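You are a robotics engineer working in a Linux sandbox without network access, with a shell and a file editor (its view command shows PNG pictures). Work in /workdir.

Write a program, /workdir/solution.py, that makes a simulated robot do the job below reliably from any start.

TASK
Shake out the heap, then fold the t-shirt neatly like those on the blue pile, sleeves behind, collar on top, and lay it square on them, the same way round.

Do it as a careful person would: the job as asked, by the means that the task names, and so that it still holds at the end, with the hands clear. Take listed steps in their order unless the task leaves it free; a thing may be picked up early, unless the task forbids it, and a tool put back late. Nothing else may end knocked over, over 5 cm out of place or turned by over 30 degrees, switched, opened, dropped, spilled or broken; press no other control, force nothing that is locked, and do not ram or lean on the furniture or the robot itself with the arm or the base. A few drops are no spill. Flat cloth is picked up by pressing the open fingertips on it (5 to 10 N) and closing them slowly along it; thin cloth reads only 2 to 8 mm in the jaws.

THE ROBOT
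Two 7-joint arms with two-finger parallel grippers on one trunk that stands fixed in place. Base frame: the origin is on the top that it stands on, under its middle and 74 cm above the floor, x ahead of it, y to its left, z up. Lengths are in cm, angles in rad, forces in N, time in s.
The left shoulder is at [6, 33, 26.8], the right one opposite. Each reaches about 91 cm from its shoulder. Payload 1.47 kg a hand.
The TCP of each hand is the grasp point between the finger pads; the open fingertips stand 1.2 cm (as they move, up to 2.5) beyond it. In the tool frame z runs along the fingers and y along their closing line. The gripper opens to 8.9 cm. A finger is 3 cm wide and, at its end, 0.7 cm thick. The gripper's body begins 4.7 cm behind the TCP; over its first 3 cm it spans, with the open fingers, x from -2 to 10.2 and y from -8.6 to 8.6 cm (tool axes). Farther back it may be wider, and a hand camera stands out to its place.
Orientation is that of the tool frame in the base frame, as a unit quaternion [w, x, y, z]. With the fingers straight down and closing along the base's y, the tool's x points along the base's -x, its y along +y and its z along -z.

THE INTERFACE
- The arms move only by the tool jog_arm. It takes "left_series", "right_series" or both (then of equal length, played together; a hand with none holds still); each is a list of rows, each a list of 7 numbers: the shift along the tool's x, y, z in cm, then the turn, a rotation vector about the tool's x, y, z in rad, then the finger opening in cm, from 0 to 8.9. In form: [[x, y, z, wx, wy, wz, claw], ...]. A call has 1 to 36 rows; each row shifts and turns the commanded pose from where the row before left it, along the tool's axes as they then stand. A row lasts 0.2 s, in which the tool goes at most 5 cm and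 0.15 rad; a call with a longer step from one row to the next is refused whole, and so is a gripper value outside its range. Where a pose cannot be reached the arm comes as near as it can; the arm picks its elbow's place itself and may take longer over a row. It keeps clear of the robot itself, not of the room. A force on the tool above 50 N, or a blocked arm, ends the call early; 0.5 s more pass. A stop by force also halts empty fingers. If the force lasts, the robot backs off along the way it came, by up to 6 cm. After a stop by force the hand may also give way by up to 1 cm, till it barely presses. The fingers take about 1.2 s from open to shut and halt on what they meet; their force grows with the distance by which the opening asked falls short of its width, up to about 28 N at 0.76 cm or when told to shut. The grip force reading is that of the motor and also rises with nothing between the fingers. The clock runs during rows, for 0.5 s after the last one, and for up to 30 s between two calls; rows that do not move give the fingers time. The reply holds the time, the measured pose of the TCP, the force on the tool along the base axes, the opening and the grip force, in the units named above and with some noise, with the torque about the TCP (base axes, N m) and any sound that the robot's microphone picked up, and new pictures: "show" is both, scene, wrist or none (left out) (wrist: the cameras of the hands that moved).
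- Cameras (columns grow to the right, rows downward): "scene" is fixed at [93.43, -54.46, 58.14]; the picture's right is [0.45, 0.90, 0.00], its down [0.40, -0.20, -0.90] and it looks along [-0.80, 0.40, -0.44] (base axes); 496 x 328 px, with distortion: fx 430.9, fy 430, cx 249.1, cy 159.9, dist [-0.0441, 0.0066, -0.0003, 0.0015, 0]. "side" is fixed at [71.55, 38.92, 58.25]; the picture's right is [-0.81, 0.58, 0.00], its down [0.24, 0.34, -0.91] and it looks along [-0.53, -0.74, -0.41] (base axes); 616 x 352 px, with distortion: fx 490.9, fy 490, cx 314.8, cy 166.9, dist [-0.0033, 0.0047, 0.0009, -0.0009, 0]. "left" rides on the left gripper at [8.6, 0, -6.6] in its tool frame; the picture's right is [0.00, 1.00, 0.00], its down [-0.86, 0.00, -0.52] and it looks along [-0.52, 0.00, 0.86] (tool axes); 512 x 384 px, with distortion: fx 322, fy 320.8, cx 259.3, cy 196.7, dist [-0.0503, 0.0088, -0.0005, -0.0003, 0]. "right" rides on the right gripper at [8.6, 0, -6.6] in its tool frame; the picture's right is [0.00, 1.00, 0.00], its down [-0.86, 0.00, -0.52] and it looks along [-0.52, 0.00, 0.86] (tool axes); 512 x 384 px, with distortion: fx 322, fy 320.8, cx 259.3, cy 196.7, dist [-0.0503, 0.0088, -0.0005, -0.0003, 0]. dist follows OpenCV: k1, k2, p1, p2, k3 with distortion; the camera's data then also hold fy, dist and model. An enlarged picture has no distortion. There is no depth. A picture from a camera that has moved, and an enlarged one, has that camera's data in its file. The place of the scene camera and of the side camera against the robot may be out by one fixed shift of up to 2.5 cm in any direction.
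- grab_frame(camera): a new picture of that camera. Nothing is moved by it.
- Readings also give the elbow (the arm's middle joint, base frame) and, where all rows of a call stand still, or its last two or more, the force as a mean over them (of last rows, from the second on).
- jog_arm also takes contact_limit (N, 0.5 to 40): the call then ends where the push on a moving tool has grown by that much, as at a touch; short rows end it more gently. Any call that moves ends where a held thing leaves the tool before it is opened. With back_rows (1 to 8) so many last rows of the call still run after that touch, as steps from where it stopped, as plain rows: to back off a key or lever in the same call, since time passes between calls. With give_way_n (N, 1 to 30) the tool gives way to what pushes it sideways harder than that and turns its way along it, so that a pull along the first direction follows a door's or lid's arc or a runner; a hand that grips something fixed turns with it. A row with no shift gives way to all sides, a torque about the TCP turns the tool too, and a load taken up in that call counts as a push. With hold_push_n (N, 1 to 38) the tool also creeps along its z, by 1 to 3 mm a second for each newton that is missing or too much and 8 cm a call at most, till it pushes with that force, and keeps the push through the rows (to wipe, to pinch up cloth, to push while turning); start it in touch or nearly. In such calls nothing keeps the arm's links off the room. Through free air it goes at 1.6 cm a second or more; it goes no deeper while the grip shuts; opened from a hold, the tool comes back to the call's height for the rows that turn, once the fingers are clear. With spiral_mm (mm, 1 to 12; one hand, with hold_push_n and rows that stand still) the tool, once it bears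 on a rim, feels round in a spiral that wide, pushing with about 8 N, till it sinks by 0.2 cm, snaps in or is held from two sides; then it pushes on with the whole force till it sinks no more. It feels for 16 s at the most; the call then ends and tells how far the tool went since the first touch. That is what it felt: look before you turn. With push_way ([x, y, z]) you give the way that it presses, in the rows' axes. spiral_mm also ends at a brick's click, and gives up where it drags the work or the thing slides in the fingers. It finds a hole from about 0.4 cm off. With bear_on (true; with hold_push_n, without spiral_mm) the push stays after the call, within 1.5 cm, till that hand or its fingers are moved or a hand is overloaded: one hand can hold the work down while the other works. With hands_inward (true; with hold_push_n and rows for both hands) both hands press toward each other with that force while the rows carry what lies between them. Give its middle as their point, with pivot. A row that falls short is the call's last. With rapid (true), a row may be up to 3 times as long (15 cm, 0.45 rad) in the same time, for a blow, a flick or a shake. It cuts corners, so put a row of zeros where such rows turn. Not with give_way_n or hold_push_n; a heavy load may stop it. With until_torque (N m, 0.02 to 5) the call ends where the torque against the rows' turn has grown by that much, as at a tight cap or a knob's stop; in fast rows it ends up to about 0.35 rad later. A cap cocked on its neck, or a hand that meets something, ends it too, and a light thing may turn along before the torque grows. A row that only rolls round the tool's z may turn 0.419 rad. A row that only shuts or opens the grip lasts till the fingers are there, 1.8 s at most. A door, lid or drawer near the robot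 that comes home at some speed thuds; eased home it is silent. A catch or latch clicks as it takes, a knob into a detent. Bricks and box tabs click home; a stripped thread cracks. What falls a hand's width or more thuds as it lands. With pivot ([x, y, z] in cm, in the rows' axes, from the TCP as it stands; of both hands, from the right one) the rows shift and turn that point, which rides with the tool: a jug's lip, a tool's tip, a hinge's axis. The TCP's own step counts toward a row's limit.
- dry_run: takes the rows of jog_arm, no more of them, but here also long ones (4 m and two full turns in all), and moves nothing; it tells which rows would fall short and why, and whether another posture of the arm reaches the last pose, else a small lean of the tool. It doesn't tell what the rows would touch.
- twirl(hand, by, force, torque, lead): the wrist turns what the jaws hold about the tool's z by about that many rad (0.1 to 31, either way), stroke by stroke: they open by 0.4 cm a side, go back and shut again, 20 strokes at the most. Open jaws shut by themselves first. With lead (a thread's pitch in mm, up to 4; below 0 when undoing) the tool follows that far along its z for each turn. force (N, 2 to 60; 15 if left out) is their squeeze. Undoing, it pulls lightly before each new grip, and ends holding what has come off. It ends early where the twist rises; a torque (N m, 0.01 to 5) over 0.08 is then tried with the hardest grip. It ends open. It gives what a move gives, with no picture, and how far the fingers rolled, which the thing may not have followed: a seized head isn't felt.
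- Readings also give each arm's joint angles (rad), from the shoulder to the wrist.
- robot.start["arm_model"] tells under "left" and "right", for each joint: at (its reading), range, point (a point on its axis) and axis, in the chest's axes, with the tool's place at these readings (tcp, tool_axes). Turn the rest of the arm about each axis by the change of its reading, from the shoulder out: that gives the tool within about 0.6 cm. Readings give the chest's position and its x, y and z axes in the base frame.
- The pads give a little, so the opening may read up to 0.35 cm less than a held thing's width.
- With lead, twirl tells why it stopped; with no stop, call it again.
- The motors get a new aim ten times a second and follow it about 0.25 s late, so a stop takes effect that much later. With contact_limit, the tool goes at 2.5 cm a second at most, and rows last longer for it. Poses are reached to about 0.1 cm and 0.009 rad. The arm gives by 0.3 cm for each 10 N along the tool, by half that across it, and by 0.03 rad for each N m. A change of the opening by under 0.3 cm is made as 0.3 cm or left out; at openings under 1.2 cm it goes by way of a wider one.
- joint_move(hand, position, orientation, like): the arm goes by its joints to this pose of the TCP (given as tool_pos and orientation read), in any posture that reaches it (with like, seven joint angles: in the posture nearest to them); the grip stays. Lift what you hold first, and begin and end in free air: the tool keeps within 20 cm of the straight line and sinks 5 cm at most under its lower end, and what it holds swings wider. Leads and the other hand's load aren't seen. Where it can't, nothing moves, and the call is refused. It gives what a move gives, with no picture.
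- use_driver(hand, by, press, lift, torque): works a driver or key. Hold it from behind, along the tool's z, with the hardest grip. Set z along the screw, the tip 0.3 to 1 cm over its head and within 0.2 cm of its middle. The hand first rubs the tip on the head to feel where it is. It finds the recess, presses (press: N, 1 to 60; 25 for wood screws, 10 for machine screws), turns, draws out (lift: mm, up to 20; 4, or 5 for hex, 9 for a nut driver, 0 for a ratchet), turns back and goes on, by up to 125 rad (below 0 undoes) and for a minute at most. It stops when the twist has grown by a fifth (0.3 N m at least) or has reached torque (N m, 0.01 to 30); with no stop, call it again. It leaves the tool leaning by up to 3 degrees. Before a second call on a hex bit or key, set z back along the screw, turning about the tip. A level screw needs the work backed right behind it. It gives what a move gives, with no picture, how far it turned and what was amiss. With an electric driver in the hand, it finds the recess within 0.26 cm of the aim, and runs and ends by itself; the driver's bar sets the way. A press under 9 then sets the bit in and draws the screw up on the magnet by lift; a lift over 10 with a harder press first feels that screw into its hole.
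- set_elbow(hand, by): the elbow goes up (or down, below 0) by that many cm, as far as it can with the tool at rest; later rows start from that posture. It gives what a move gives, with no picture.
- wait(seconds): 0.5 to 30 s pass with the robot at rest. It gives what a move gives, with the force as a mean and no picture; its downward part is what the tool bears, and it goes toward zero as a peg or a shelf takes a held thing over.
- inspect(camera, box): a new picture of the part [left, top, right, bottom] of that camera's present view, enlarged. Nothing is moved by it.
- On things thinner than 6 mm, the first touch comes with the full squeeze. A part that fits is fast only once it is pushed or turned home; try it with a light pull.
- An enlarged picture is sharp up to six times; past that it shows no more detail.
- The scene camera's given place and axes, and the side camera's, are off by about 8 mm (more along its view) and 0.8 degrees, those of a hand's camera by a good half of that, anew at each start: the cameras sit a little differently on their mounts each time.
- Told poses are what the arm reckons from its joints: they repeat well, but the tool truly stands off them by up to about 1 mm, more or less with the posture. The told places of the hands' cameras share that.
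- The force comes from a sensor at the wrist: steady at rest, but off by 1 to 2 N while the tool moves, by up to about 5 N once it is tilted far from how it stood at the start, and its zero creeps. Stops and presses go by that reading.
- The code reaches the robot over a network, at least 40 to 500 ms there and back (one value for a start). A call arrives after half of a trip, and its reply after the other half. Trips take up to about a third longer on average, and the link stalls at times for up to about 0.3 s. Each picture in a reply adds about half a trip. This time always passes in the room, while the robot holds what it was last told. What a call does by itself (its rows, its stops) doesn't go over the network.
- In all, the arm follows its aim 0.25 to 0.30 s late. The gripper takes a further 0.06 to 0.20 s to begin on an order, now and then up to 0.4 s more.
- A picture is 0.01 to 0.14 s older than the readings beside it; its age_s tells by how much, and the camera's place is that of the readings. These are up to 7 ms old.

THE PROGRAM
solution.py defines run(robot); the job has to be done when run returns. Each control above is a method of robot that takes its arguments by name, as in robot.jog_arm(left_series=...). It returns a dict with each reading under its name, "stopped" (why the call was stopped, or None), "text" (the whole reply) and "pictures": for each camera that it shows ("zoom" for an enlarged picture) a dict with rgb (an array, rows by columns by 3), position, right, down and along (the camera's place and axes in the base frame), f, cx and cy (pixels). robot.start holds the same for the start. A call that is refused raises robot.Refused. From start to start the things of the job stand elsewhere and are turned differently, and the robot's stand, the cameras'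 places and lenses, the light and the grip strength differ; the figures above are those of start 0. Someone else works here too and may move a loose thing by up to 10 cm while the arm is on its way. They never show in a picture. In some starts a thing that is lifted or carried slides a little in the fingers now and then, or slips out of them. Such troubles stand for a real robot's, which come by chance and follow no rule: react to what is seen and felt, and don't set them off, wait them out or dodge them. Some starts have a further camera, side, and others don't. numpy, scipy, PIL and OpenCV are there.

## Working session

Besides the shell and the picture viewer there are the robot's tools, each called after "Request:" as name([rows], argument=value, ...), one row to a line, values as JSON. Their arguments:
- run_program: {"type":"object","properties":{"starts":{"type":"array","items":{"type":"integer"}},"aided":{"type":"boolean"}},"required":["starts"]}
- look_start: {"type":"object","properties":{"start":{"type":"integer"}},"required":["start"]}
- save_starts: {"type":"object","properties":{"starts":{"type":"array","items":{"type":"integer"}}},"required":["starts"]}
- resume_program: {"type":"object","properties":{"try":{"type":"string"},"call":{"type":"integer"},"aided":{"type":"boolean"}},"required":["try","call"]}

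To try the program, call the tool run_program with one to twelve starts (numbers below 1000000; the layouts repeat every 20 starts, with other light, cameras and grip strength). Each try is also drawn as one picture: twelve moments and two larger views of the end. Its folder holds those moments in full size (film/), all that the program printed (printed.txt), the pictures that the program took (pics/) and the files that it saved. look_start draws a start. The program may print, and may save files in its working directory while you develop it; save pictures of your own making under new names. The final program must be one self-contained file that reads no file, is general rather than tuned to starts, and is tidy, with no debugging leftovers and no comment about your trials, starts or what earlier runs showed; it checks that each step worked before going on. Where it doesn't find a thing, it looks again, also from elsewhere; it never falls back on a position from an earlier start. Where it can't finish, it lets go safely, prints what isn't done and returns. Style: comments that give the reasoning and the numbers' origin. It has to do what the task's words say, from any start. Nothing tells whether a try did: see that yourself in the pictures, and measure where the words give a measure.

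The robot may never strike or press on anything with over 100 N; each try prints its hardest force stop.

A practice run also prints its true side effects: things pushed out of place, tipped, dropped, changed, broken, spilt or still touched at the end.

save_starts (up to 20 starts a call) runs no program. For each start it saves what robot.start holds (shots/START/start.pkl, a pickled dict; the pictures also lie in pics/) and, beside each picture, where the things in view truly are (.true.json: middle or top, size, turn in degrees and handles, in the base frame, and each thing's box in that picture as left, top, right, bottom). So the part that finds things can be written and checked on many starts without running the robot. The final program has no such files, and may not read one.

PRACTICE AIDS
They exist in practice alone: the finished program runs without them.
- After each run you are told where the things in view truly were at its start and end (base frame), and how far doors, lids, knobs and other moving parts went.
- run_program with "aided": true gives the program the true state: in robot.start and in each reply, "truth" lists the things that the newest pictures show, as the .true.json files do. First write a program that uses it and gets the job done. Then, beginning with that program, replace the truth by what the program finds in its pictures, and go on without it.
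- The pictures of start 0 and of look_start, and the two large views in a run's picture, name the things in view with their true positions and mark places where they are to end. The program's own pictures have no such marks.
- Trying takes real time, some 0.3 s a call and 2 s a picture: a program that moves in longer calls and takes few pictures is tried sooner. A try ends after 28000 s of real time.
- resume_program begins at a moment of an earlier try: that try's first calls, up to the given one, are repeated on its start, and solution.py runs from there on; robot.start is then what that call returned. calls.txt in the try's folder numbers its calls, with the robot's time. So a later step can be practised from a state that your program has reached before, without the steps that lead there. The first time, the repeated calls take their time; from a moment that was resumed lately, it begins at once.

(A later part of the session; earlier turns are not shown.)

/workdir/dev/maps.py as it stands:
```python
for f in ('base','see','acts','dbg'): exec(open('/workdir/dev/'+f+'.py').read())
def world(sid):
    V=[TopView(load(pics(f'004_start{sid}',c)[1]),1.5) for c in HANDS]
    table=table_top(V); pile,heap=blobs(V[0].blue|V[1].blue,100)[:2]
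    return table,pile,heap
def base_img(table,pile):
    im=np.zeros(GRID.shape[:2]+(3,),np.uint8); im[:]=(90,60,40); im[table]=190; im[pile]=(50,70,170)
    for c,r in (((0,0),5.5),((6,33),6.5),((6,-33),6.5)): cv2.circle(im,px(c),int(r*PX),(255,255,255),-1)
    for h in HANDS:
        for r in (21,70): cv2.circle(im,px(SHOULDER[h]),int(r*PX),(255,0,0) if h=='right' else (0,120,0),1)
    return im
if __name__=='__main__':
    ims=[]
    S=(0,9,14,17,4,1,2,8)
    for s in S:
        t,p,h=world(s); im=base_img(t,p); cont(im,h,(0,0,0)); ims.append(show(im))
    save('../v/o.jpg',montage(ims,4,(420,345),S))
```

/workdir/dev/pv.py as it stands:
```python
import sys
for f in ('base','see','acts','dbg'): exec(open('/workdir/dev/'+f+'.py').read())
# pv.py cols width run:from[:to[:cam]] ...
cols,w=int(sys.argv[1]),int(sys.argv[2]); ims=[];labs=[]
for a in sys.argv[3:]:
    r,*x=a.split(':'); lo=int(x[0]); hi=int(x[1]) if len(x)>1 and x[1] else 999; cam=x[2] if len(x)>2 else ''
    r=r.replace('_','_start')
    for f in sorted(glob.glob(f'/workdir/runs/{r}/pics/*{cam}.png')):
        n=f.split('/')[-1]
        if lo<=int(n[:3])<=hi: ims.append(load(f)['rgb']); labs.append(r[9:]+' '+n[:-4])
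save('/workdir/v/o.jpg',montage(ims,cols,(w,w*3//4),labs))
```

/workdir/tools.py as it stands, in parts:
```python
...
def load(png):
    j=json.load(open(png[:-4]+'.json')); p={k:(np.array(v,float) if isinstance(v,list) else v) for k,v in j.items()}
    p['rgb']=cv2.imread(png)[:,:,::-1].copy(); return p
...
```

View /workdir/v/a.jpg

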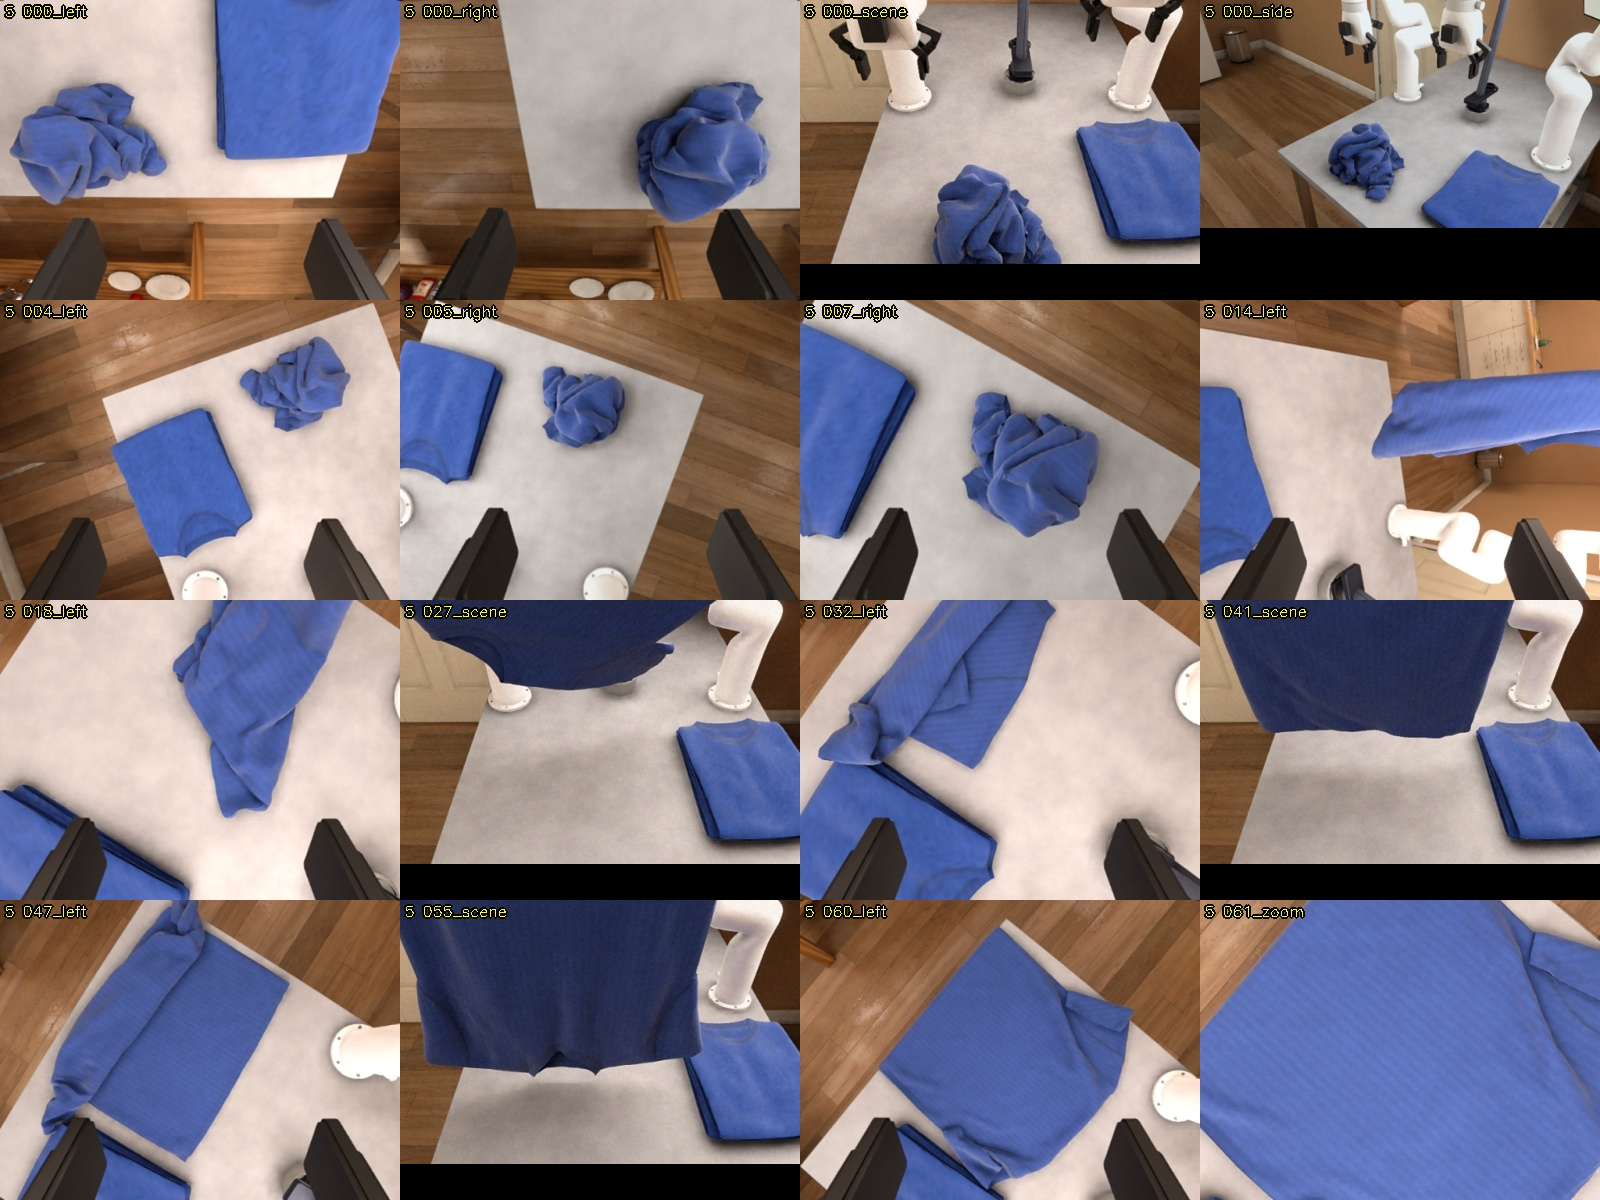

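View /workdir/v/b.jpg

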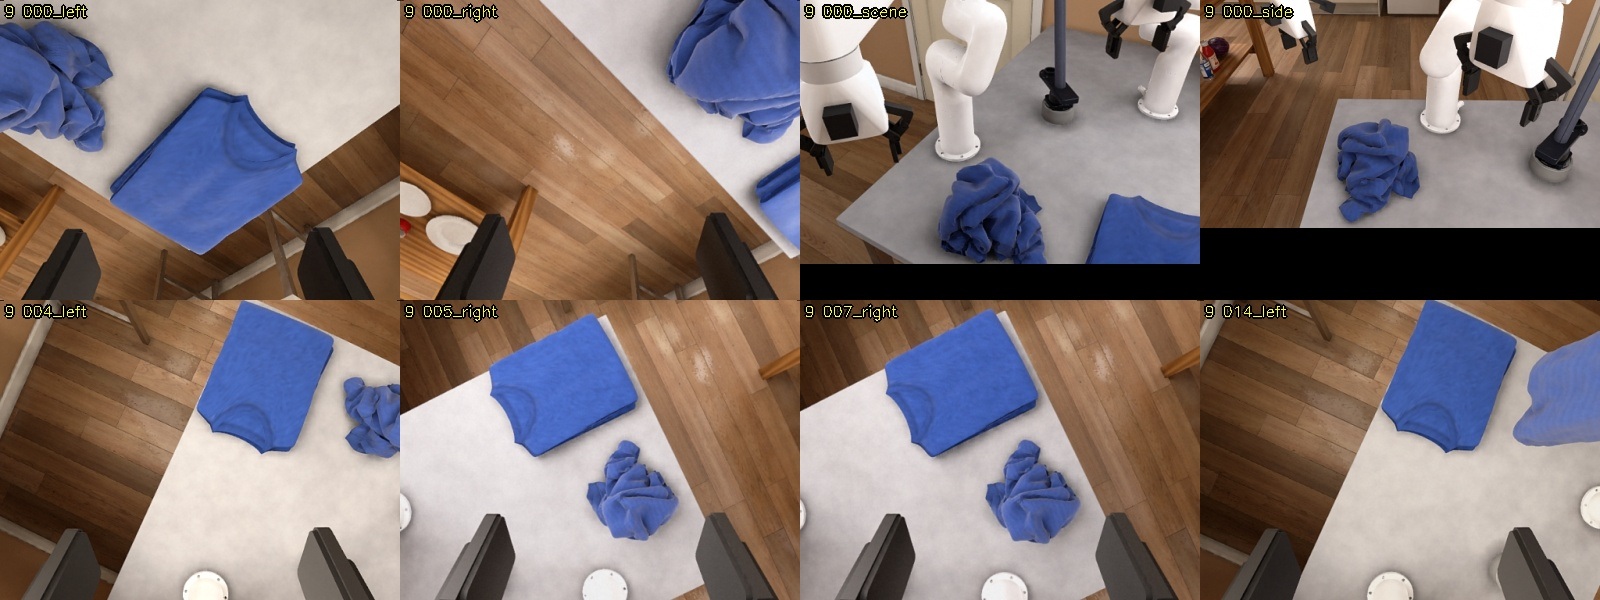

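```bash
cd /workdir/dev; python3 maps.py; for s in 0 9 14 17 1 2 5 8 12 15 19 6; do W=260 ../lg 010 $s | sed -E 's/ e\[[^]]*\]//g' | grep -E "==|look right|look left|stretched|STOP|SHORT|TROUBLE" | head -9 | cut -c1-175; done
```

```text
== 0
9 look left {'own_corners': [[40.4,-31.2,0.5],[30.9,-26.1,0.2],[47.7,-21.5,1.2],[33.9,-34.5,0.1]],'neck': [27.1,-15.4,0.4],'lies_open': 0.12,'top_z': 14.5} | l [42.6,8.4,51.9]
9 look right {'own_corners': [[40.4,-31.2,0.5],[30.9,-26.1,0.2],[47.7,-21.5,1.2],[33.9,-34.5,0.1]],'neck': [27.1,-15.4,0.4],'lies_open': 0.12,'top_z': 14.5} | l [42.6,8.4,51.9
15 look left {'own_corners': [[40.4,-31.2,0.5],[30.9,-26.1,0.2],[47.7,-21.5,1.2],[33.9,-34.5,0.1]],'neck': [27.1,-15.4,0.4],'lies_open': 0.12,'top_z': 14.5} | l [43.5,-16.6,21
35 look right {'own_corners': [[37.8,14.1,48.5],[25.3,21.5,20.7],[24.5,8.4,0.6],[39.4,20.4,4.0]],'neck': [33.8,13.3,0.3],'lies_open': 0.07,'top_z': 52.4} | l [36.2,14.6,51.9] 
50 STOP | l [33.9,13.8,56.0] o0.45 r [34.0,-57.6,56.1] o0.40 stopped in row 6 (left hand): the force on the tool changed by as much as was asked; the commanded pose now lies o
50 stretched 71.4 | l [33.9,13.8,56.0] o0.45 r [34.0,-57.6,56.1] o0.40 stopped in row 6 (left hand): the force on the tool changed by as much as was asked; the commanded pose 
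67 look left {'own_corners': [[37.0,10.5,2.6],[32.5,-23.0,1.8],[56.0,-35.2,-20.4],[30.8,-28.1,0.1]],'neck': [45.6,-36.5,-12.1],'lies_open': 0.29,'top_z': 6.6} | l [25.0,-25.1,
94 SHORT left [38.4  7.1 70. ] 2.58 [0.648,-0.337,0.159,1.47,-0.257,1.477,1.777]  | l [38.3,6.0,61.2] o0.35 r [38.1,-32.0,60.9] o0.47 
== 9
8 look left {'own_corners': [[42.2,-36.5,0.5],[32.1,-32.5,0.2],[48.2,-26.1,1.2],[36.0,-40.5,0.1]],'neck': [27.1,-22.3,0.4],'lies_open': 0.12,'top_z': 14.5} | l [42.6,8.3,51.9]
8 look right {'own_corners': [[42.2,-36.5,0.5],[32.1,-32.5,0.2],[48.2,-26.1,1.2],[36.0,-40.5,0.1]],'neck': [27.1,-22.3,0.4],'lies_open': 0.12,'top_z': 14.5} | l [42.6,8.3,51.9
15 look left {'own_corners': [[42.2,-36.5,0.5],[32.1,-32.5,0.2],[48.2,-26.1,1.2],[36.0,-40.5,0.1]],'neck': [27.1,-22.3,0.4],'lies_open': 0.12,'top_z': 14.5} | l [44.9,-23.6,22
35 look right {'own_corners': [[42.3,-36.4,0.4],[32.1,-32.2,0.2],[48.2,-25.7,1.3],[36.1,-40.5,0.1]],'neck': [27.1,-22.0,0.4],'lies_open': 0.12,'top_z': 12.9} | l [36.1,14.8,52
38 SHORT right [ 31.5 -36.9   2.9] 0.00 [-0.11,-0.276,-0.045,2.99,-0.03,0.424,0.131] ,1.0]] | l [36.1,14.8,52.0] o0.00 r [31.7,-36.8,3.8] o4.77 
50 stretched 88.1 | l [34.1,22.0,56.0] o0.00 r [34.3,-66.0,55.6] o0.81 
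69 look left {'own_corners': [[51.8,-47.9,-73.0],[47.1,-32.7,-72.8],[56.8,-53.1,-69.1],[46.9,-49.1,-73.9]],'neck': [45.3,-46.2,-72.8],'lies_open': 0.2,'top_z': -63.4} | l [25.
== 14
9 look left {'own_corners': [[48.4,-37.8,0.4],[38.1,-34.3,0.2],[53.9,-27.0,1.2],[42.4,-42.1,0.1]],'neck': [32.6,-24.5,0.4],'lies_open': 0.12,'top_z': 14.4} | l [42.5,8.3,51.9]
9 look right {'own_corners': [[48.4,-37.8,0.4],[38.1,-34.3,0.2],[53.9,-27.0,1.2],[42.4,-42.1,0.1]],'neck': [32.6,-24.5,0.4],'lies_open': 0.12,'top_z': 14.4} | l [42.5,8.3,51.9
19 look left {'own_corners': [[48.4,-37.8,0.4],[38.1,-34.3,0.2],[53.9,-27.0,1.2],[42.4,-42.1,0.1]],'neck': [32.6,-24.5,0.4],'lies_open': 0.12,'top_z': 14.4} | l [49.7,-22.8,21
23 SHORT left [ 32.1 -39.6   2.9] 0.02 [1.185,1.037,0.058,1.182,-0.106,0.469,0.059] ,1.0]] | l [32.5,-39.9,3.9] o4.68 r [36.3,-53.2,42.0] o8.87 
59 look right {'own_corners': [[36.0,16.1,6.0],[30.3,21.6,9.6],[30.3,17.4,14.7],[43.3,14.7,11.3]],'neck': [25.1,17.0,23.0],'lies_open': 0.08,'top_z': 51.6} | l [36.2,14.7,51.9
== 17
8 look left {'own_corners': [[33.7,-31.6,0.5],[23.2,-28.7,0.2],[38.5,-20.4,1.2],[28.1,-36.3,0.1]],'neck': [17.1,-19.3,0.4],'lies_open': 0.12,'top_z': 14.4} | l [42.5,8.4,51.9]
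8 look right {'own_corners': [[33.7,-31.6,0.5],[23.2,-28.7,0.2],[38.5,-20.4,1.2],[28.1,-36.3,0.1]],'neck': [17.1,-19.3,0.4],'lies_open': 0.12,'top_z': 14.4} | l [42.5,8.4,51.9
14 look left {'own_corners': [[33.7,-31.6,0.5],[23.2,-28.7,0.2],[38.5,-20.4,1.2],[28.1,-36.3,0.1]],'neck': [17.1,-19.3,0.4],'lies_open': 0.12,'top_z': 14.4} | l [35.5,-16.9,21
19 SHORT left [ 17.8 -20.7   2.9] 0.06 [1.377,0.344,-0.031,1.855,-0.003,0.932,-1.292]  | l [18.3,-20.6,14.1] o4.48 r [36.4,-53.1,41.9] o8.89 
23 SHORT left [ 38. -10.  90.] 2.28 [1.367,0.358,-0.026,1.827,-0.005,0.946,-1.299]  | l [18.8,-21.0,14.4] o0.00 r [36.4,-53.1,41.9] o8.89 
24 STOP | l [18.7,-21.2,3.8] o0.00 r [36.4,-53.2,41.9] o8.89 stopped in row 3 (left hand): the force on the tool passed its limit at 50 N (the readings are from after the stop
24 TROUBLE stopped in row 3 (left hand): the force on the tool passed its limit at 50 N (the readings are from after the stop); the commanded pose is now the measured one | l 
== 1
9 look left {'own_corners': [[56.3,-9.4,0.5],[45.8,-12.1,0.2],[55.1,2.6,1.2],[53.7,-16.3,0.1]],'neck': [35.8,-6.8,0.4],'lies_open': 0.12,'top_z': 14.4} | l [42.6,8.3,51.9] o8.
9 look right {'own_corners': [[56.3,-9.4,0.5],[45.8,-12.1,0.2],[55.1,2.6,1.2],[53.7,-16.3,0.1]],'neck': [35.8,-6.8,0.4],'lies_open': 0.12,'top_z': 14.4} | l [42.6,8.3,51.9] o8
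14 look left {'own_corners': [[56.3,-9.4,0.5],[45.8,-12.1,0.2],[55.1,2.6,1.2],[53.7,-16.3,0.1]],'neck': [35.8,-6.8,0.4],'lies_open': 0.12,'top_z': 14.4} | l [49.5,5.3,21.9] o8
45 look right {'own_corners': [[41.6,-10.2,0.2],[34.2,-4.8,0.6],[37.3,19.2,18.6],[40.3,8.8,11.5]],'neck': [33.0,13.6,37.4],'lies_open': 0.19,'top_z': 50.0} | l [36.4,14.8,52.0
62 STOP | l [34.1,16.4,56.0] o0.21 r [33.6,-60.3,55.8] o0.36 stopped in row 11 (right hand): the force on the tool changed by as much as was asked; the commanded pose now lies
62 stretched 76.7 | l [34.1,16.4,56.0] o0.21 r [33.6,-60.3,55.8] o0.36 stopped in row 11 (right hand): the force on the tool changed by as much as was asked; the commanded pos
81 look left {'own_corners': [[60.6,-22.5,2.5],[55.3,-31.0,3.3],[35.2,-7.3,0.1],[49.3,-11.0,4.3]],'neck': [39.9,10.5,4.9],'lies_open': 0.24,'top_z': 9.3} | l [27.0,-14.0,36.0]
86 STOP | l [27.5,20.8,6.2] o4.47 r [43.2,-14.3,5.7] o4.47 stopped in row 18 (left hand): the force on the tool passed its limit at 50 N (the readings are from after the stop)
== 2
9 look left {'own_corners': [[57.1,-8.4,0.5],[46.7,-11.5,0.2],[55.4,3.5,1.2],[54.7,-15.4,0.1]],'neck': [36.5,-6.6,0.4],'lies_open': 0.12,'top_z': 14.5} | l [42.6,8.4,51.9] o8.
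9 look right {'own_corners': [[57.1,-8.4,0.5],[46.7,-11.5,0.2],[55.4,3.5,1.2],[54.7,-15.4,0.1]],'neck': [36.5,-6.6,0.4],'lies_open': 0.12,'top_z': 14.5} | l [42.6,8.4,51.9] o8
12 look left {'own_corners': [[57.1,-8.4,0.5],[46.7,-11.5,0.2],[55.4,3.5,1.2],[54.7,-15.4,0.1]],'neck': [36.5,-6.6,0.4],'lies_open': 0.12,'top_z': 14.5} | l [50.9,5.0,22.0] o8
30 STOP | l [40.1,-11.8,68.0] o0.00 r [36.2,-53.1,41.9] o8.87 stopped in row 21 (left hand): the held thing left the tool; the commanded pose is now the measured one
30 TROUBLE the cloth slipped out of the fingers | l [40.1,-11.8,68.0] o0.00 r [36.2,-53.1,41.9] o8.87 stopped in row 21 (left hand): the held thing left the tool; the commande
== 5
9 look left {'own_corners': [[61.1,-9.5,0.4],[50.6,-12.4,0.2],[59.5,2.5,1.2],[58.6,-16.3,0.1]],'neck': [40.5,-7.4,0.4],'lies_open': 0.12,'top_z': 14.4} | l [42.6,8.3,51.9] o8.
9 look right {'own_corners': [[61.1,-9.5,0.4],[50.6,-12.4,0.2],[59.5,2.5,1.2],[58.6,-16.3,0.1]],'neck': [40.5,-7.4,0.4],'lies_open': 0.12,'top_z': 14.4} | l [42.6,8.3,51.9] o8
13 look left {'own_corners': [[61.1,-9.5,0.4],[50.6,-12.4,0.2],[59.5,2.5,1.2],[58.6,-16.3,0.1]],'neck': [40.5,-7.4,0.4],'lies_open': 0.12,'top_z': 14.4} | l [54.3,3.6,22.0] o8
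33 SHORT left [ 38. -10.  90.] 0.01 [1.222,-0.056,-0.283,1.175,-0.017,0.293,0.038]  | l [38.8,-10.3,89.6] o0.20 r [36.2,-53.2,42.0] o8.89 
41 look right {'own_corners': [[43.7,-6.6,0.3],[40.8,-2.3,0.2],[37.8,18.9,17.9],[38.4,6.0,13.1]],'neck': [30.9,15.6,37.5],'lies_open': 0.17,'top_z': 49.9} | l [36.2,14.9,52.0]
61 STOP | l [34.0,16.9,56.1] o0.20 r [33.8,-60.9,55.8] o0.43 stopped in row 13 (left hand): the force on the tool changed by as much as was asked; the commanded pose now lies 
61 stretched 77.8 | l [34.0,16.9,56.1] o0.20 r [33.8,-60.9,55.8] o0.43 stopped in row 13 (left hand): the force on the tool changed by as much as was asked; the commanded pose
78 look left {'own_corners': [[57.7,-22.1,1.8],[52.3,-38.2,1.6],[34.5,-9.0,0.1],[36.7,-12.9,0.1]],'neck': [35.8,7.4,2.3],'lies_open': 0.26,'top_z': 8.3} | l [27.1,-16.1,35.9] 
== 8
9 look left {'own_corners': [[46.3,-13.2,0.4],[35.5,-14.3,0.2],[46.8,-1.1,1.2],[42.7,-19.6,0.1]],'neck': [26.4,-7.6,0.4],'lies_open': 0.12,'top_z': 14.4} | l [42.6,8.3,51.9] o
9 look right {'own_corners': [[46.3,-13.2,0.4],[35.5,-14.3,0.2],[46.8,-1.1,1.2],[42.7,-19.6,0.1]],'neck': [26.4,-7.6,0.4],'lies_open': 0.12,'top_z': 14.4} | l [42.6,8.3,51.9] 
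13 look left {'own_corners': [[46.3,-13.2,0.4],[35.5,-14.3,0.2],[46.8,-1.1,1.2],[42.7,-19.6,0.1]],'neck': [26.4,-7.6,0.4],'lies_open': 0.12,'top_z': 14.4} | l [43.2,0.6,22.0] 
33 SHORT left [ 38. -10.  90.] 0.02 [1.679,-0.052,-0.702,1.154,-0.117,0.305,0.096]  | l [38.3,-11.0,89.6] o0.53 r [36.1,-53.1,41.8] o8.89 
42 look right {'own_corners': [[34.4,27.2,16.0],[33.4,22.9,27.1],[27.1,25.2,27.0],[32.0,9.8,9.2]],'neck': [24.6,21.5,39.6],'lies_open': 0.09,'top_z': 52.0} | l [36.2,14.9,52.0
== 12
9 look left {'own_corners': [[56.1,-12.7,0.5],[45.4,-14.3,0.2],[56.0,-0.6,1.2],[52.9,-19.2,0.1]],'neck': [36.0,-8.2,0.4],'lies_open': 0.12,'top_z': 14.4} | l [42.6,8.3,52.0] o
9 look right {'own_corners': [[56.1,-12.7,0.5],[45.4,-14.3,0.2],[56.0,-0.6,1.2],[52.9,-19.2,0.1]],'neck': [36.0,-8.2,0.4],'lies_open': 0.12,'top_z': 14.4} | l [42.6,8.3,52.0] 
12 look left {'own_corners': [[56.1,-12.7,0.5],[45.4,-14.3,0.2],[56.0,-0.6,1.2],[52.9,-19.2,0.1]],'neck': [36.0,-8.2,0.4],'lies_open': 0.12,'top_z': 14.4} | l [51.4,0.9,21.9] 
41 look right {'own_corners': [[44.7,-4.4,0.3],[36.2,4.0,0.1],[41.3,18.2,19.3],[32.3,12.5,10.8]],'neck': [32.4,18.1,42.3],'lies_open': 0.12,'top_z': 50.8} | l [36.2,14.9,52.1]
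57 STOP | l [34.0,14.9,56.1] o0.24 r [34.5,-59.0,55.8] o0.36 stopped in row 9 (left hand): the force on the tool changed by as much as was asked; the commanded pose now lies o
57 stretched 73.9 | l [34.0,14.9,56.1] o0.24 r [34.5,-59.0,55.8] o0.36 stopped in row 9 (left hand): the force on the tool changed by as much as was asked; the commanded pose 
74 look left {'own_corners': [[52.7,-22.0,6.0],[45.5,-39.7,0.5],[28.5,-2.9,0.1],[34.4,-16.9,0.8]],'neck': [33.6,10.2,0.5],'lies_open': 0.3,'top_z': 10.3} | l [27.1,-15.0,36.0]
95 look right {'own_corners': [[47.4,-37.4,0.2],[55.3,-30.3,4.4],[58.2,-30.6,0.1],[61.6,-31.5,22.0]],'neck': [55.1,-25.7,0.6],'lies_open': 0.13,'top_z': 29.2} | l [64.4,13.7,3
== 15
9 look left {'own_corners': [[47.8,-6.6,0.4],[38.3,-12.0,0.2],[43.3,4.6,1.2],[47.1,-13.9,0.1]],'neck': [27.3,-9.6,0.4],'lies_open': 0.12,'top_z': 14.4} | l [42.6,8.3,51.9] o8.
9 look right {'own_corners': [[47.8,-6.6,0.4],[38.3,-12.0,0.2],[43.3,4.6,1.2],[47.1,-13.9,0.1]],'neck': [27.3,-9.6,0.4],'lies_open': 0.12,'top_z': 14.4} | l [42.6,8.3,51.9] o8
13 look left {'own_corners': [[47.8,-6.6,0.4],[38.3,-12.0,0.2],[43.3,4.6,1.2],[47.1,-13.9,0.1]],'neck': [27.3,-9.6,0.4],'lies_open': 0.12,'top_z': 14.4} | l [38.1,7.0,21.9] o8
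39 look right {'own_corners': [[30.6,-10.7,0.9],[36.8,4.9,2.8],[36.0,15.1,50.2],[29.4,-6.3,1.8]],'neck': [30.8,20.8,19.2],'lies_open': 0.15,'top_z': 51.7} | l [36.2,15.0,52.1]
53 STOP | l [34.1,15.9,56.1] o0.44 r [34.2,-59.9,55.8] o0.44 stopped in row 10 (left hand): the force on the tool changed by as much as was asked; the commanded pose now lies 
53 stretched 75.8 | l [34.1,15.9,56.1] o0.44 r [34.2,-59.9,55.8] o0.44 stopped in row 10 (left hand): the force on the tool changed by as much as was asked; the commanded pose
72 look left {'own_corners': [[62.9,-13.7,2.4],[48.2,-27.0,0.2],[36.0,19.7,7.4],[52.9,-32.5,0.5]],'neck': [37.2,-5.7,0.2],'lies_open': 0.23,'top_z': 8.2} | l [27.2,-15.0,36.0]
77 SHORT right [ 45.1 -20.7   2.9] 0.02 [0.04,0.19,0.258,2.463,-0.099,0.48,1.583] ,1.0]] | l [33.7,6.9,2.8] o4.56 r [45.6,-20.3,3.7] o4.49 
== 19
9 look left {'own_corners': [[45.7,-7.3,0.5],[35.6,-11.2,0.2],[43.1,4.5,1.2],[43.9,-14.4,0.1]],'neck': [25.1,-7.1,0.4],'lies_open': 0.12,'top_z': 14.5} | l [42.6,8.4,51.9] o8.
9 look right {'own_corners': [[45.7,-7.3,0.5],[35.6,-11.2,0.2],[43.1,4.5,1.2],[43.9,-14.4,0.1]],'neck': [25.1,-7.1,0.4],'lies_open': 0.12,'top_z': 14.5} | l [42.6,8.4,51.9] o8
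12 look left {'own_corners': [[45.7,-7.3,0.5],[35.6,-11.2,0.2],[43.1,4.5,1.2],[43.9,-14.4,0.1]],'neck': [25.1,-7.1,0.4],'lies_open': 0.12,'top_z': 14.5} | l [37.2,6.9,21.9] o8
37 look right {'own_corners': [[25.7,-12.1,0.2],[33.9,1.6,4.0],[36.0,15.0,49.2],[33.3,-8.4,0.3]],'neck': [30.5,18.1,18.7],'lies_open': 0.15,'top_z': 51.1} | l [36.4,14.9,52.0]
56 STOP | l [34.0,17.0,55.9] o0.45 r [33.8,-60.8,56.0] o0.45 stopped in row 13 (left hand): the force on the tool changed by as much as was asked; the commanded pose now lies 
56 stretched 77.8 | l [34.0,17.0,55.9] o0.45 r [33.8,-60.8,56.0] o0.45 stopped in row 13 (left hand): the force on the tool changed by as much as was asked; the commanded pose
74 look left {'own_corners': [[50.3,-22.6,4.9],[49.3,-26.4,0.1],[35.3,20.3,7.4],[40.8,-38.8,0.1]],'neck': [27.5,-4.9,0.3],'lies_open': 0.32,'top_z': 8.0} | l [27.2,-14.8,35.8]
101 look right {'own_corners': [[31.2,-16.0,0.2],[42.6,19.4,4.5],[58.1,24.6,19.0],[60.0,-27.8,19.7]],'neck': [59.5,-7.3,8.6],'lies_open': 0.38,'top_z': 29.3} | l [61.0,17.0,30
== 6
9 look left {'own_corners': [[48.0,-9.0,0.5],[37.7,-12.3,0.2],[46.1,2.9,1.2],[45.8,-16.0,0.1]],'neck': [27.4,-7.6,0.4],'lies_open': 0.12,'top_z': 14.4} | l [42.6,8.3,51.9] o8.
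9 look right {'own_corners': [[48.0,-9.0,0.5],[37.7,-12.3,0.2],[46.1,2.9,1.2],[45.8,-16.0,0.1]],'neck': [27.4,-7.6,0.4],'lies_open': 0.12,'top_z': 14.4} | l [42.6,8.3,51.9] o8
15 look left {'own_corners': [[48.0,-9.0,0.5],[37.7,-12.3,0.2],[46.1,2.9,1.2],[45.8,-16.0,0.1]],'neck': [27.4,-7.6,0.4],'lies_open': 0.12,'top_z': 14.4} | l [41.1,4.8,21.9] o8
45 look right {'own_corners': [[48.0,-9.1,0.5],[37.3,-12.0,0.2],[46.2,3.0,1.2],[45.1,-16.5,0.1]],'neck': [26.6,-5.1,0.4],'lies_open': 0.13,'top_z': 11.9} | l [36.3,14.9,52.0] 
64 stretched 88.0 | l [34.0,22.2,56.0] o0.00 r [33.9,-65.9,56.0] o0.64 
84 look left {'own_corners': [[52.0,-22.4,0.2],[41.3,-39.0,0.1],[43.5,-41.3,-7.8],[53.2,-23.8,0.1]],'neck': [48.3,-30.6,0.2],'lies_open': 0.15,'top_z': 13.1} | l [27.1,-15.0,3
110 look right {'own_corners': [[52.0,-22.4,0.2],[41.3,-39.0,0.1],[43.5,-41.3,-7.8],[53.2,-23.8,0.1]],'neck': [48.3,-30.6,0.2],'lies_open': 0.15,'top_z': 13.1} | l [49.3,20.6,
113 look right {'own_corners': [[52.0,-22.4,0.2],[41.3,-39.0,0.1],[43.5,-41.3,-7.8],[53.2,-23.8,0.1]],'neck': [48.3,-30.6,0.2],'lies_open': 0.15,'top_z': 13.1} | l [30.3,15.8,
```

View /workdir/v/o.jpg

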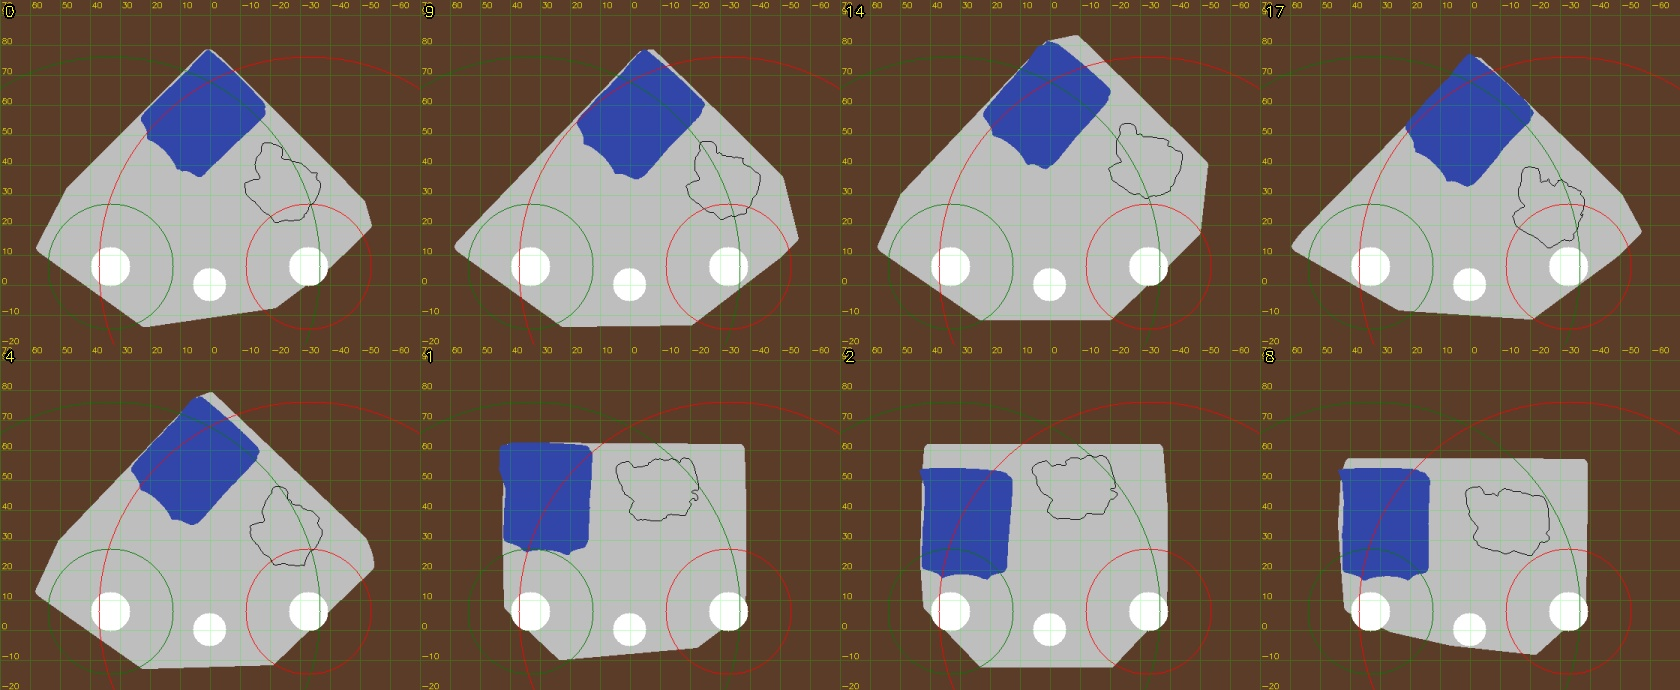

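```bash
cd /workdir/dev; python3 pv.py 4 420 013_5:57; W=300 ../lg 013 5 | sed -E 's/ e\[[^]]*\]//g' | grep -vE "scene" | cut -c1-200; python3 - <<'E'
import pickle,numpy as np,json,glob
for s in range(20):
    d=pickle.load(open(f'/workdir/shots/{s}/start.pkl','rb')); p=d['pictures']['scene']
    T=sum([json.load(open(f))['things'] for f in glob.glob(f'/workdir/shots/{s}/pics/*.true.json')],[])
    pt=max([t for t in T if t['name'].startswith('folded')],key=lambda t:t['centre'][2])
    print(s,np.round(p['position']),np.round(p['along'],2),round(p['f']),p['rgb'].shape[:2],pt['centre'],pt['yaw'],pt['size'] if 'size' in pt else '')
print(d['arm_model']['left']['range'])
E
```

```text
== 5
131 spread | l [80.0,12.1,4.1] o0.27 r [80.2,-36.1,4.2] o0.39 
134 released | l [80.1,12.4,13.9] o3.98 r [80.0,-36.4,14.0] o4.02 
139 look left {'own_corners': [[71.4,3.7,-23.2],[69.4,-39.5,-21.1],[32.5,-42.7,-1.6],[33.7,8.3,1.2]],'neck': [22.6,-13.3,0.3],'lies_open': 0.62,'top_z': 3.3} | l [27.2,-12.1,46.1] o8.89 r [36.5,-53.2,
152 pinched | l [55.7,7.1,2.7] o0.27 r [55.8,-33.7,2.8] o0.35 
157 STOP | l [47.8,8.5,41.6] o0.27 r [47.6,-35.0,41.7] o0.35 stopped in row 4 (right hand): the force on the tool changed by as much as was asked; the commanded pose now lies on the row's line,as far 
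157 stretched 43.4 | l [47.8,8.5,41.6] o0.27 r [47.6,-35.0,41.7] o0.35 stopped in row 4 (right hand): the force on the tool changed by as much as was asked; the commanded pose now lies on the row's li
162 ridge | l [20.1,17.4,41.9] o0.27 r [20.0,-25.5,42.1] o0.35 
168 crossed | l [54.2,17.4,7.5] o0.27 r [54.0,-25.6,3.2] o0.35 
170 released | l [54.1,17.4,17.4] o4.02 r [54.0,-25.6,13.1] o3.98 
174 look left {'own_corners': [[23.4,13.0,1.0],[32.3,-30.2,0.1],[34.1,-26.1,1.3],[34.0,14.9,5.1]],'neck': [24.8,-4.7,0.4],'lies_open': 0.44,'top_z': 6.9} | l [31.1,-3.8,42.0] o8.89 r [36.3,-53.2,41.9]
174 uv [[17.7,65.4],[-25.5,56.5],[-21.4,54.7],[19.6,54.8]] hem 58.8 fold 31.9 | l [31.1,-3.8,42.0] o8.89 r [36.3,-53.2,41.9] o8.85 
182 pinched | l [55.1,-19.4,3.0] o0.43 r [32.1,-18.9,3.0] o0.59 
187 J lifted | l [55.0,-4.7,56.5] o0.39 r [31.7,-4.7,56.7] o0.55 
192 J over | l [52.1,22.0,56.9] o0.35 r [28.6,20.3,56.9] o0.51 
196 J turn | l [50.4,44.8,33.0] o0.35 r [27.2,43.2,33.0] o0.51 
200 J laid | l [52.3,16.1,6.8] o0.35 r [29.2,14.4,6.9] o0.51 
211 look left {'own_corners': [[19.1,34.3,4.1],[27.0,25.4,4.8],[29.3,35.1,4.8],[33.5,26.3,4.0]],'neck': [19.7,27.5,4.4],'lies_open': 0.27,'top_z': 8.0} | l [37.5,24.4,35.9] o8.85 r [29.9,-29.9,35.0] o
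0 [ 93. -54.  58.] [-0.8   0.4  -0.44] 431 (328, 496) [56.6, 3.1, 2.9] 46.0 [28.6, 37.2, 2.0]
1 [116.   2.  75.] [-0.83 -0.1  -0.55] 431 (328, 496) [42.9, 27.2, 2.9] 89.0 [28.6, 37.2, 2.0]
2 [77. -3. 69.] [-0.67 -0.02 -0.74] 422 (328, 496) [35.0, 27.3, 2.9] 88.0 [28.6, 37.2, 2.0]
3 [ 64. -20.  72.] [-0.53  0.3  -0.79] 431 (328, 496) [41.3, 28.9, 2.9] 92.0 [28.6, 37.2, 2.0]
4 [ 76. -46.  74.] [-0.65  0.33 -0.68] 431 (328, 496) [54.9, 5.8, 2.9] 48.0 [28.6, 37.2, 2.0]
5 [88. -8. 65.] [-0.74  0.02 -0.67] 430 (328, 496) [36.1, 28.3, 2.9] 94.0 [28.6, 37.2, 2.0]
6 [64. 38. 56.] [-0.49 -0.69 -0.52] 431 (328, 496) [42.3, 28.5, 2.9] 90.0 [28.6, 37.2, 2.0]
7 [98. -8. 93.] [-0.69  0.05 -0.72] 431 (328, 496) [40.5, 27.0, 2.9] 87.0 [28.6, 37.2, 2.0]
8 [-11. -40.  60.] [ 0.65  0.54 -0.53] 431 (328, 496) [34.7, 27.9, 2.9] 90.0 [28.6, 37.2, 2.0]
9 [ 82. -43.  68.] [-0.75  0.22 -0.62] 431 (328, 496) [55.9, -2.3, 2.9] 47.0 [28.6, 37.2, 2.0]
10 [ 71. -24.  71.] [-0.6   0.29 -0.75] 431 (328, 496) [36.3, 28.0, 2.9] 90.0 [28.6, 37.2, 2.0]
11 [68.  6. 71.] [-0.59 -0.18 -0.78] 431 (328, 496) [40.0, 27.0, 2.9] 89.0 [28.6, 37.2, 2.0]
12 [ 69. -19.  74.] [-0.53  0.22 -0.82] 431 (328, 496) [45.0, 27.0, 2.9] 87.0 [28.6, 37.2, 2.0]
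13 [ 83. -10.  62.] [-0.76  0.09 -0.65] 414 (328, 496) [40.4, 27.9, 2.9] 89.0 [28.6, 37.2, 2.0]
14 [ 86. -39.  71.] [-0.72  0.21 -0.66] 431 (328, 496) [59.2, 1.3, 2.9] 50.0 [28.6, 37.2, 2.0]
15 [ 83. -25.  54.] [-0.82  0.26 -0.52] 431 (328, 496) [39.9, 26.9, 2.9] 86.0 [28.6, 37.2, 2.0]
16 [ 81. -17.  60.] [-0.76  0.18 -0.62] 426 (328, 496) [42.9, 28.2, 2.9] 92.0 [28.6, 37.2, 2.0]
17 [ 79. -46.  70.] [-0.75  0.28 -0.6 ] 431 (328, 496) [53.1, 0.7, 2.9] 49.0 [28.6, 37.2, 2.0]
18 [ 72. -19.  70.] [-0.61  0.23 -0.75] 428 (328, 496) [39.7, 29.0, 2.9] 92.0 [28.6, 37.2, 2.0]
19 [ 84. -12.  53.] [-0.85  0.15 -0.51] 431 (328, 496) [42.2, 28.8, 2.9] 91.0 [28.6, 37.2, 2.0]
[[-3.05433, 3.05433], [-2.02458, 2.05949], [-3.05433, 3.05433], [-0.05236, 3.15905], [-3.05433, 3.05433], [-1.65806, 3.10669], [-3.05433, 3.05433]]
```

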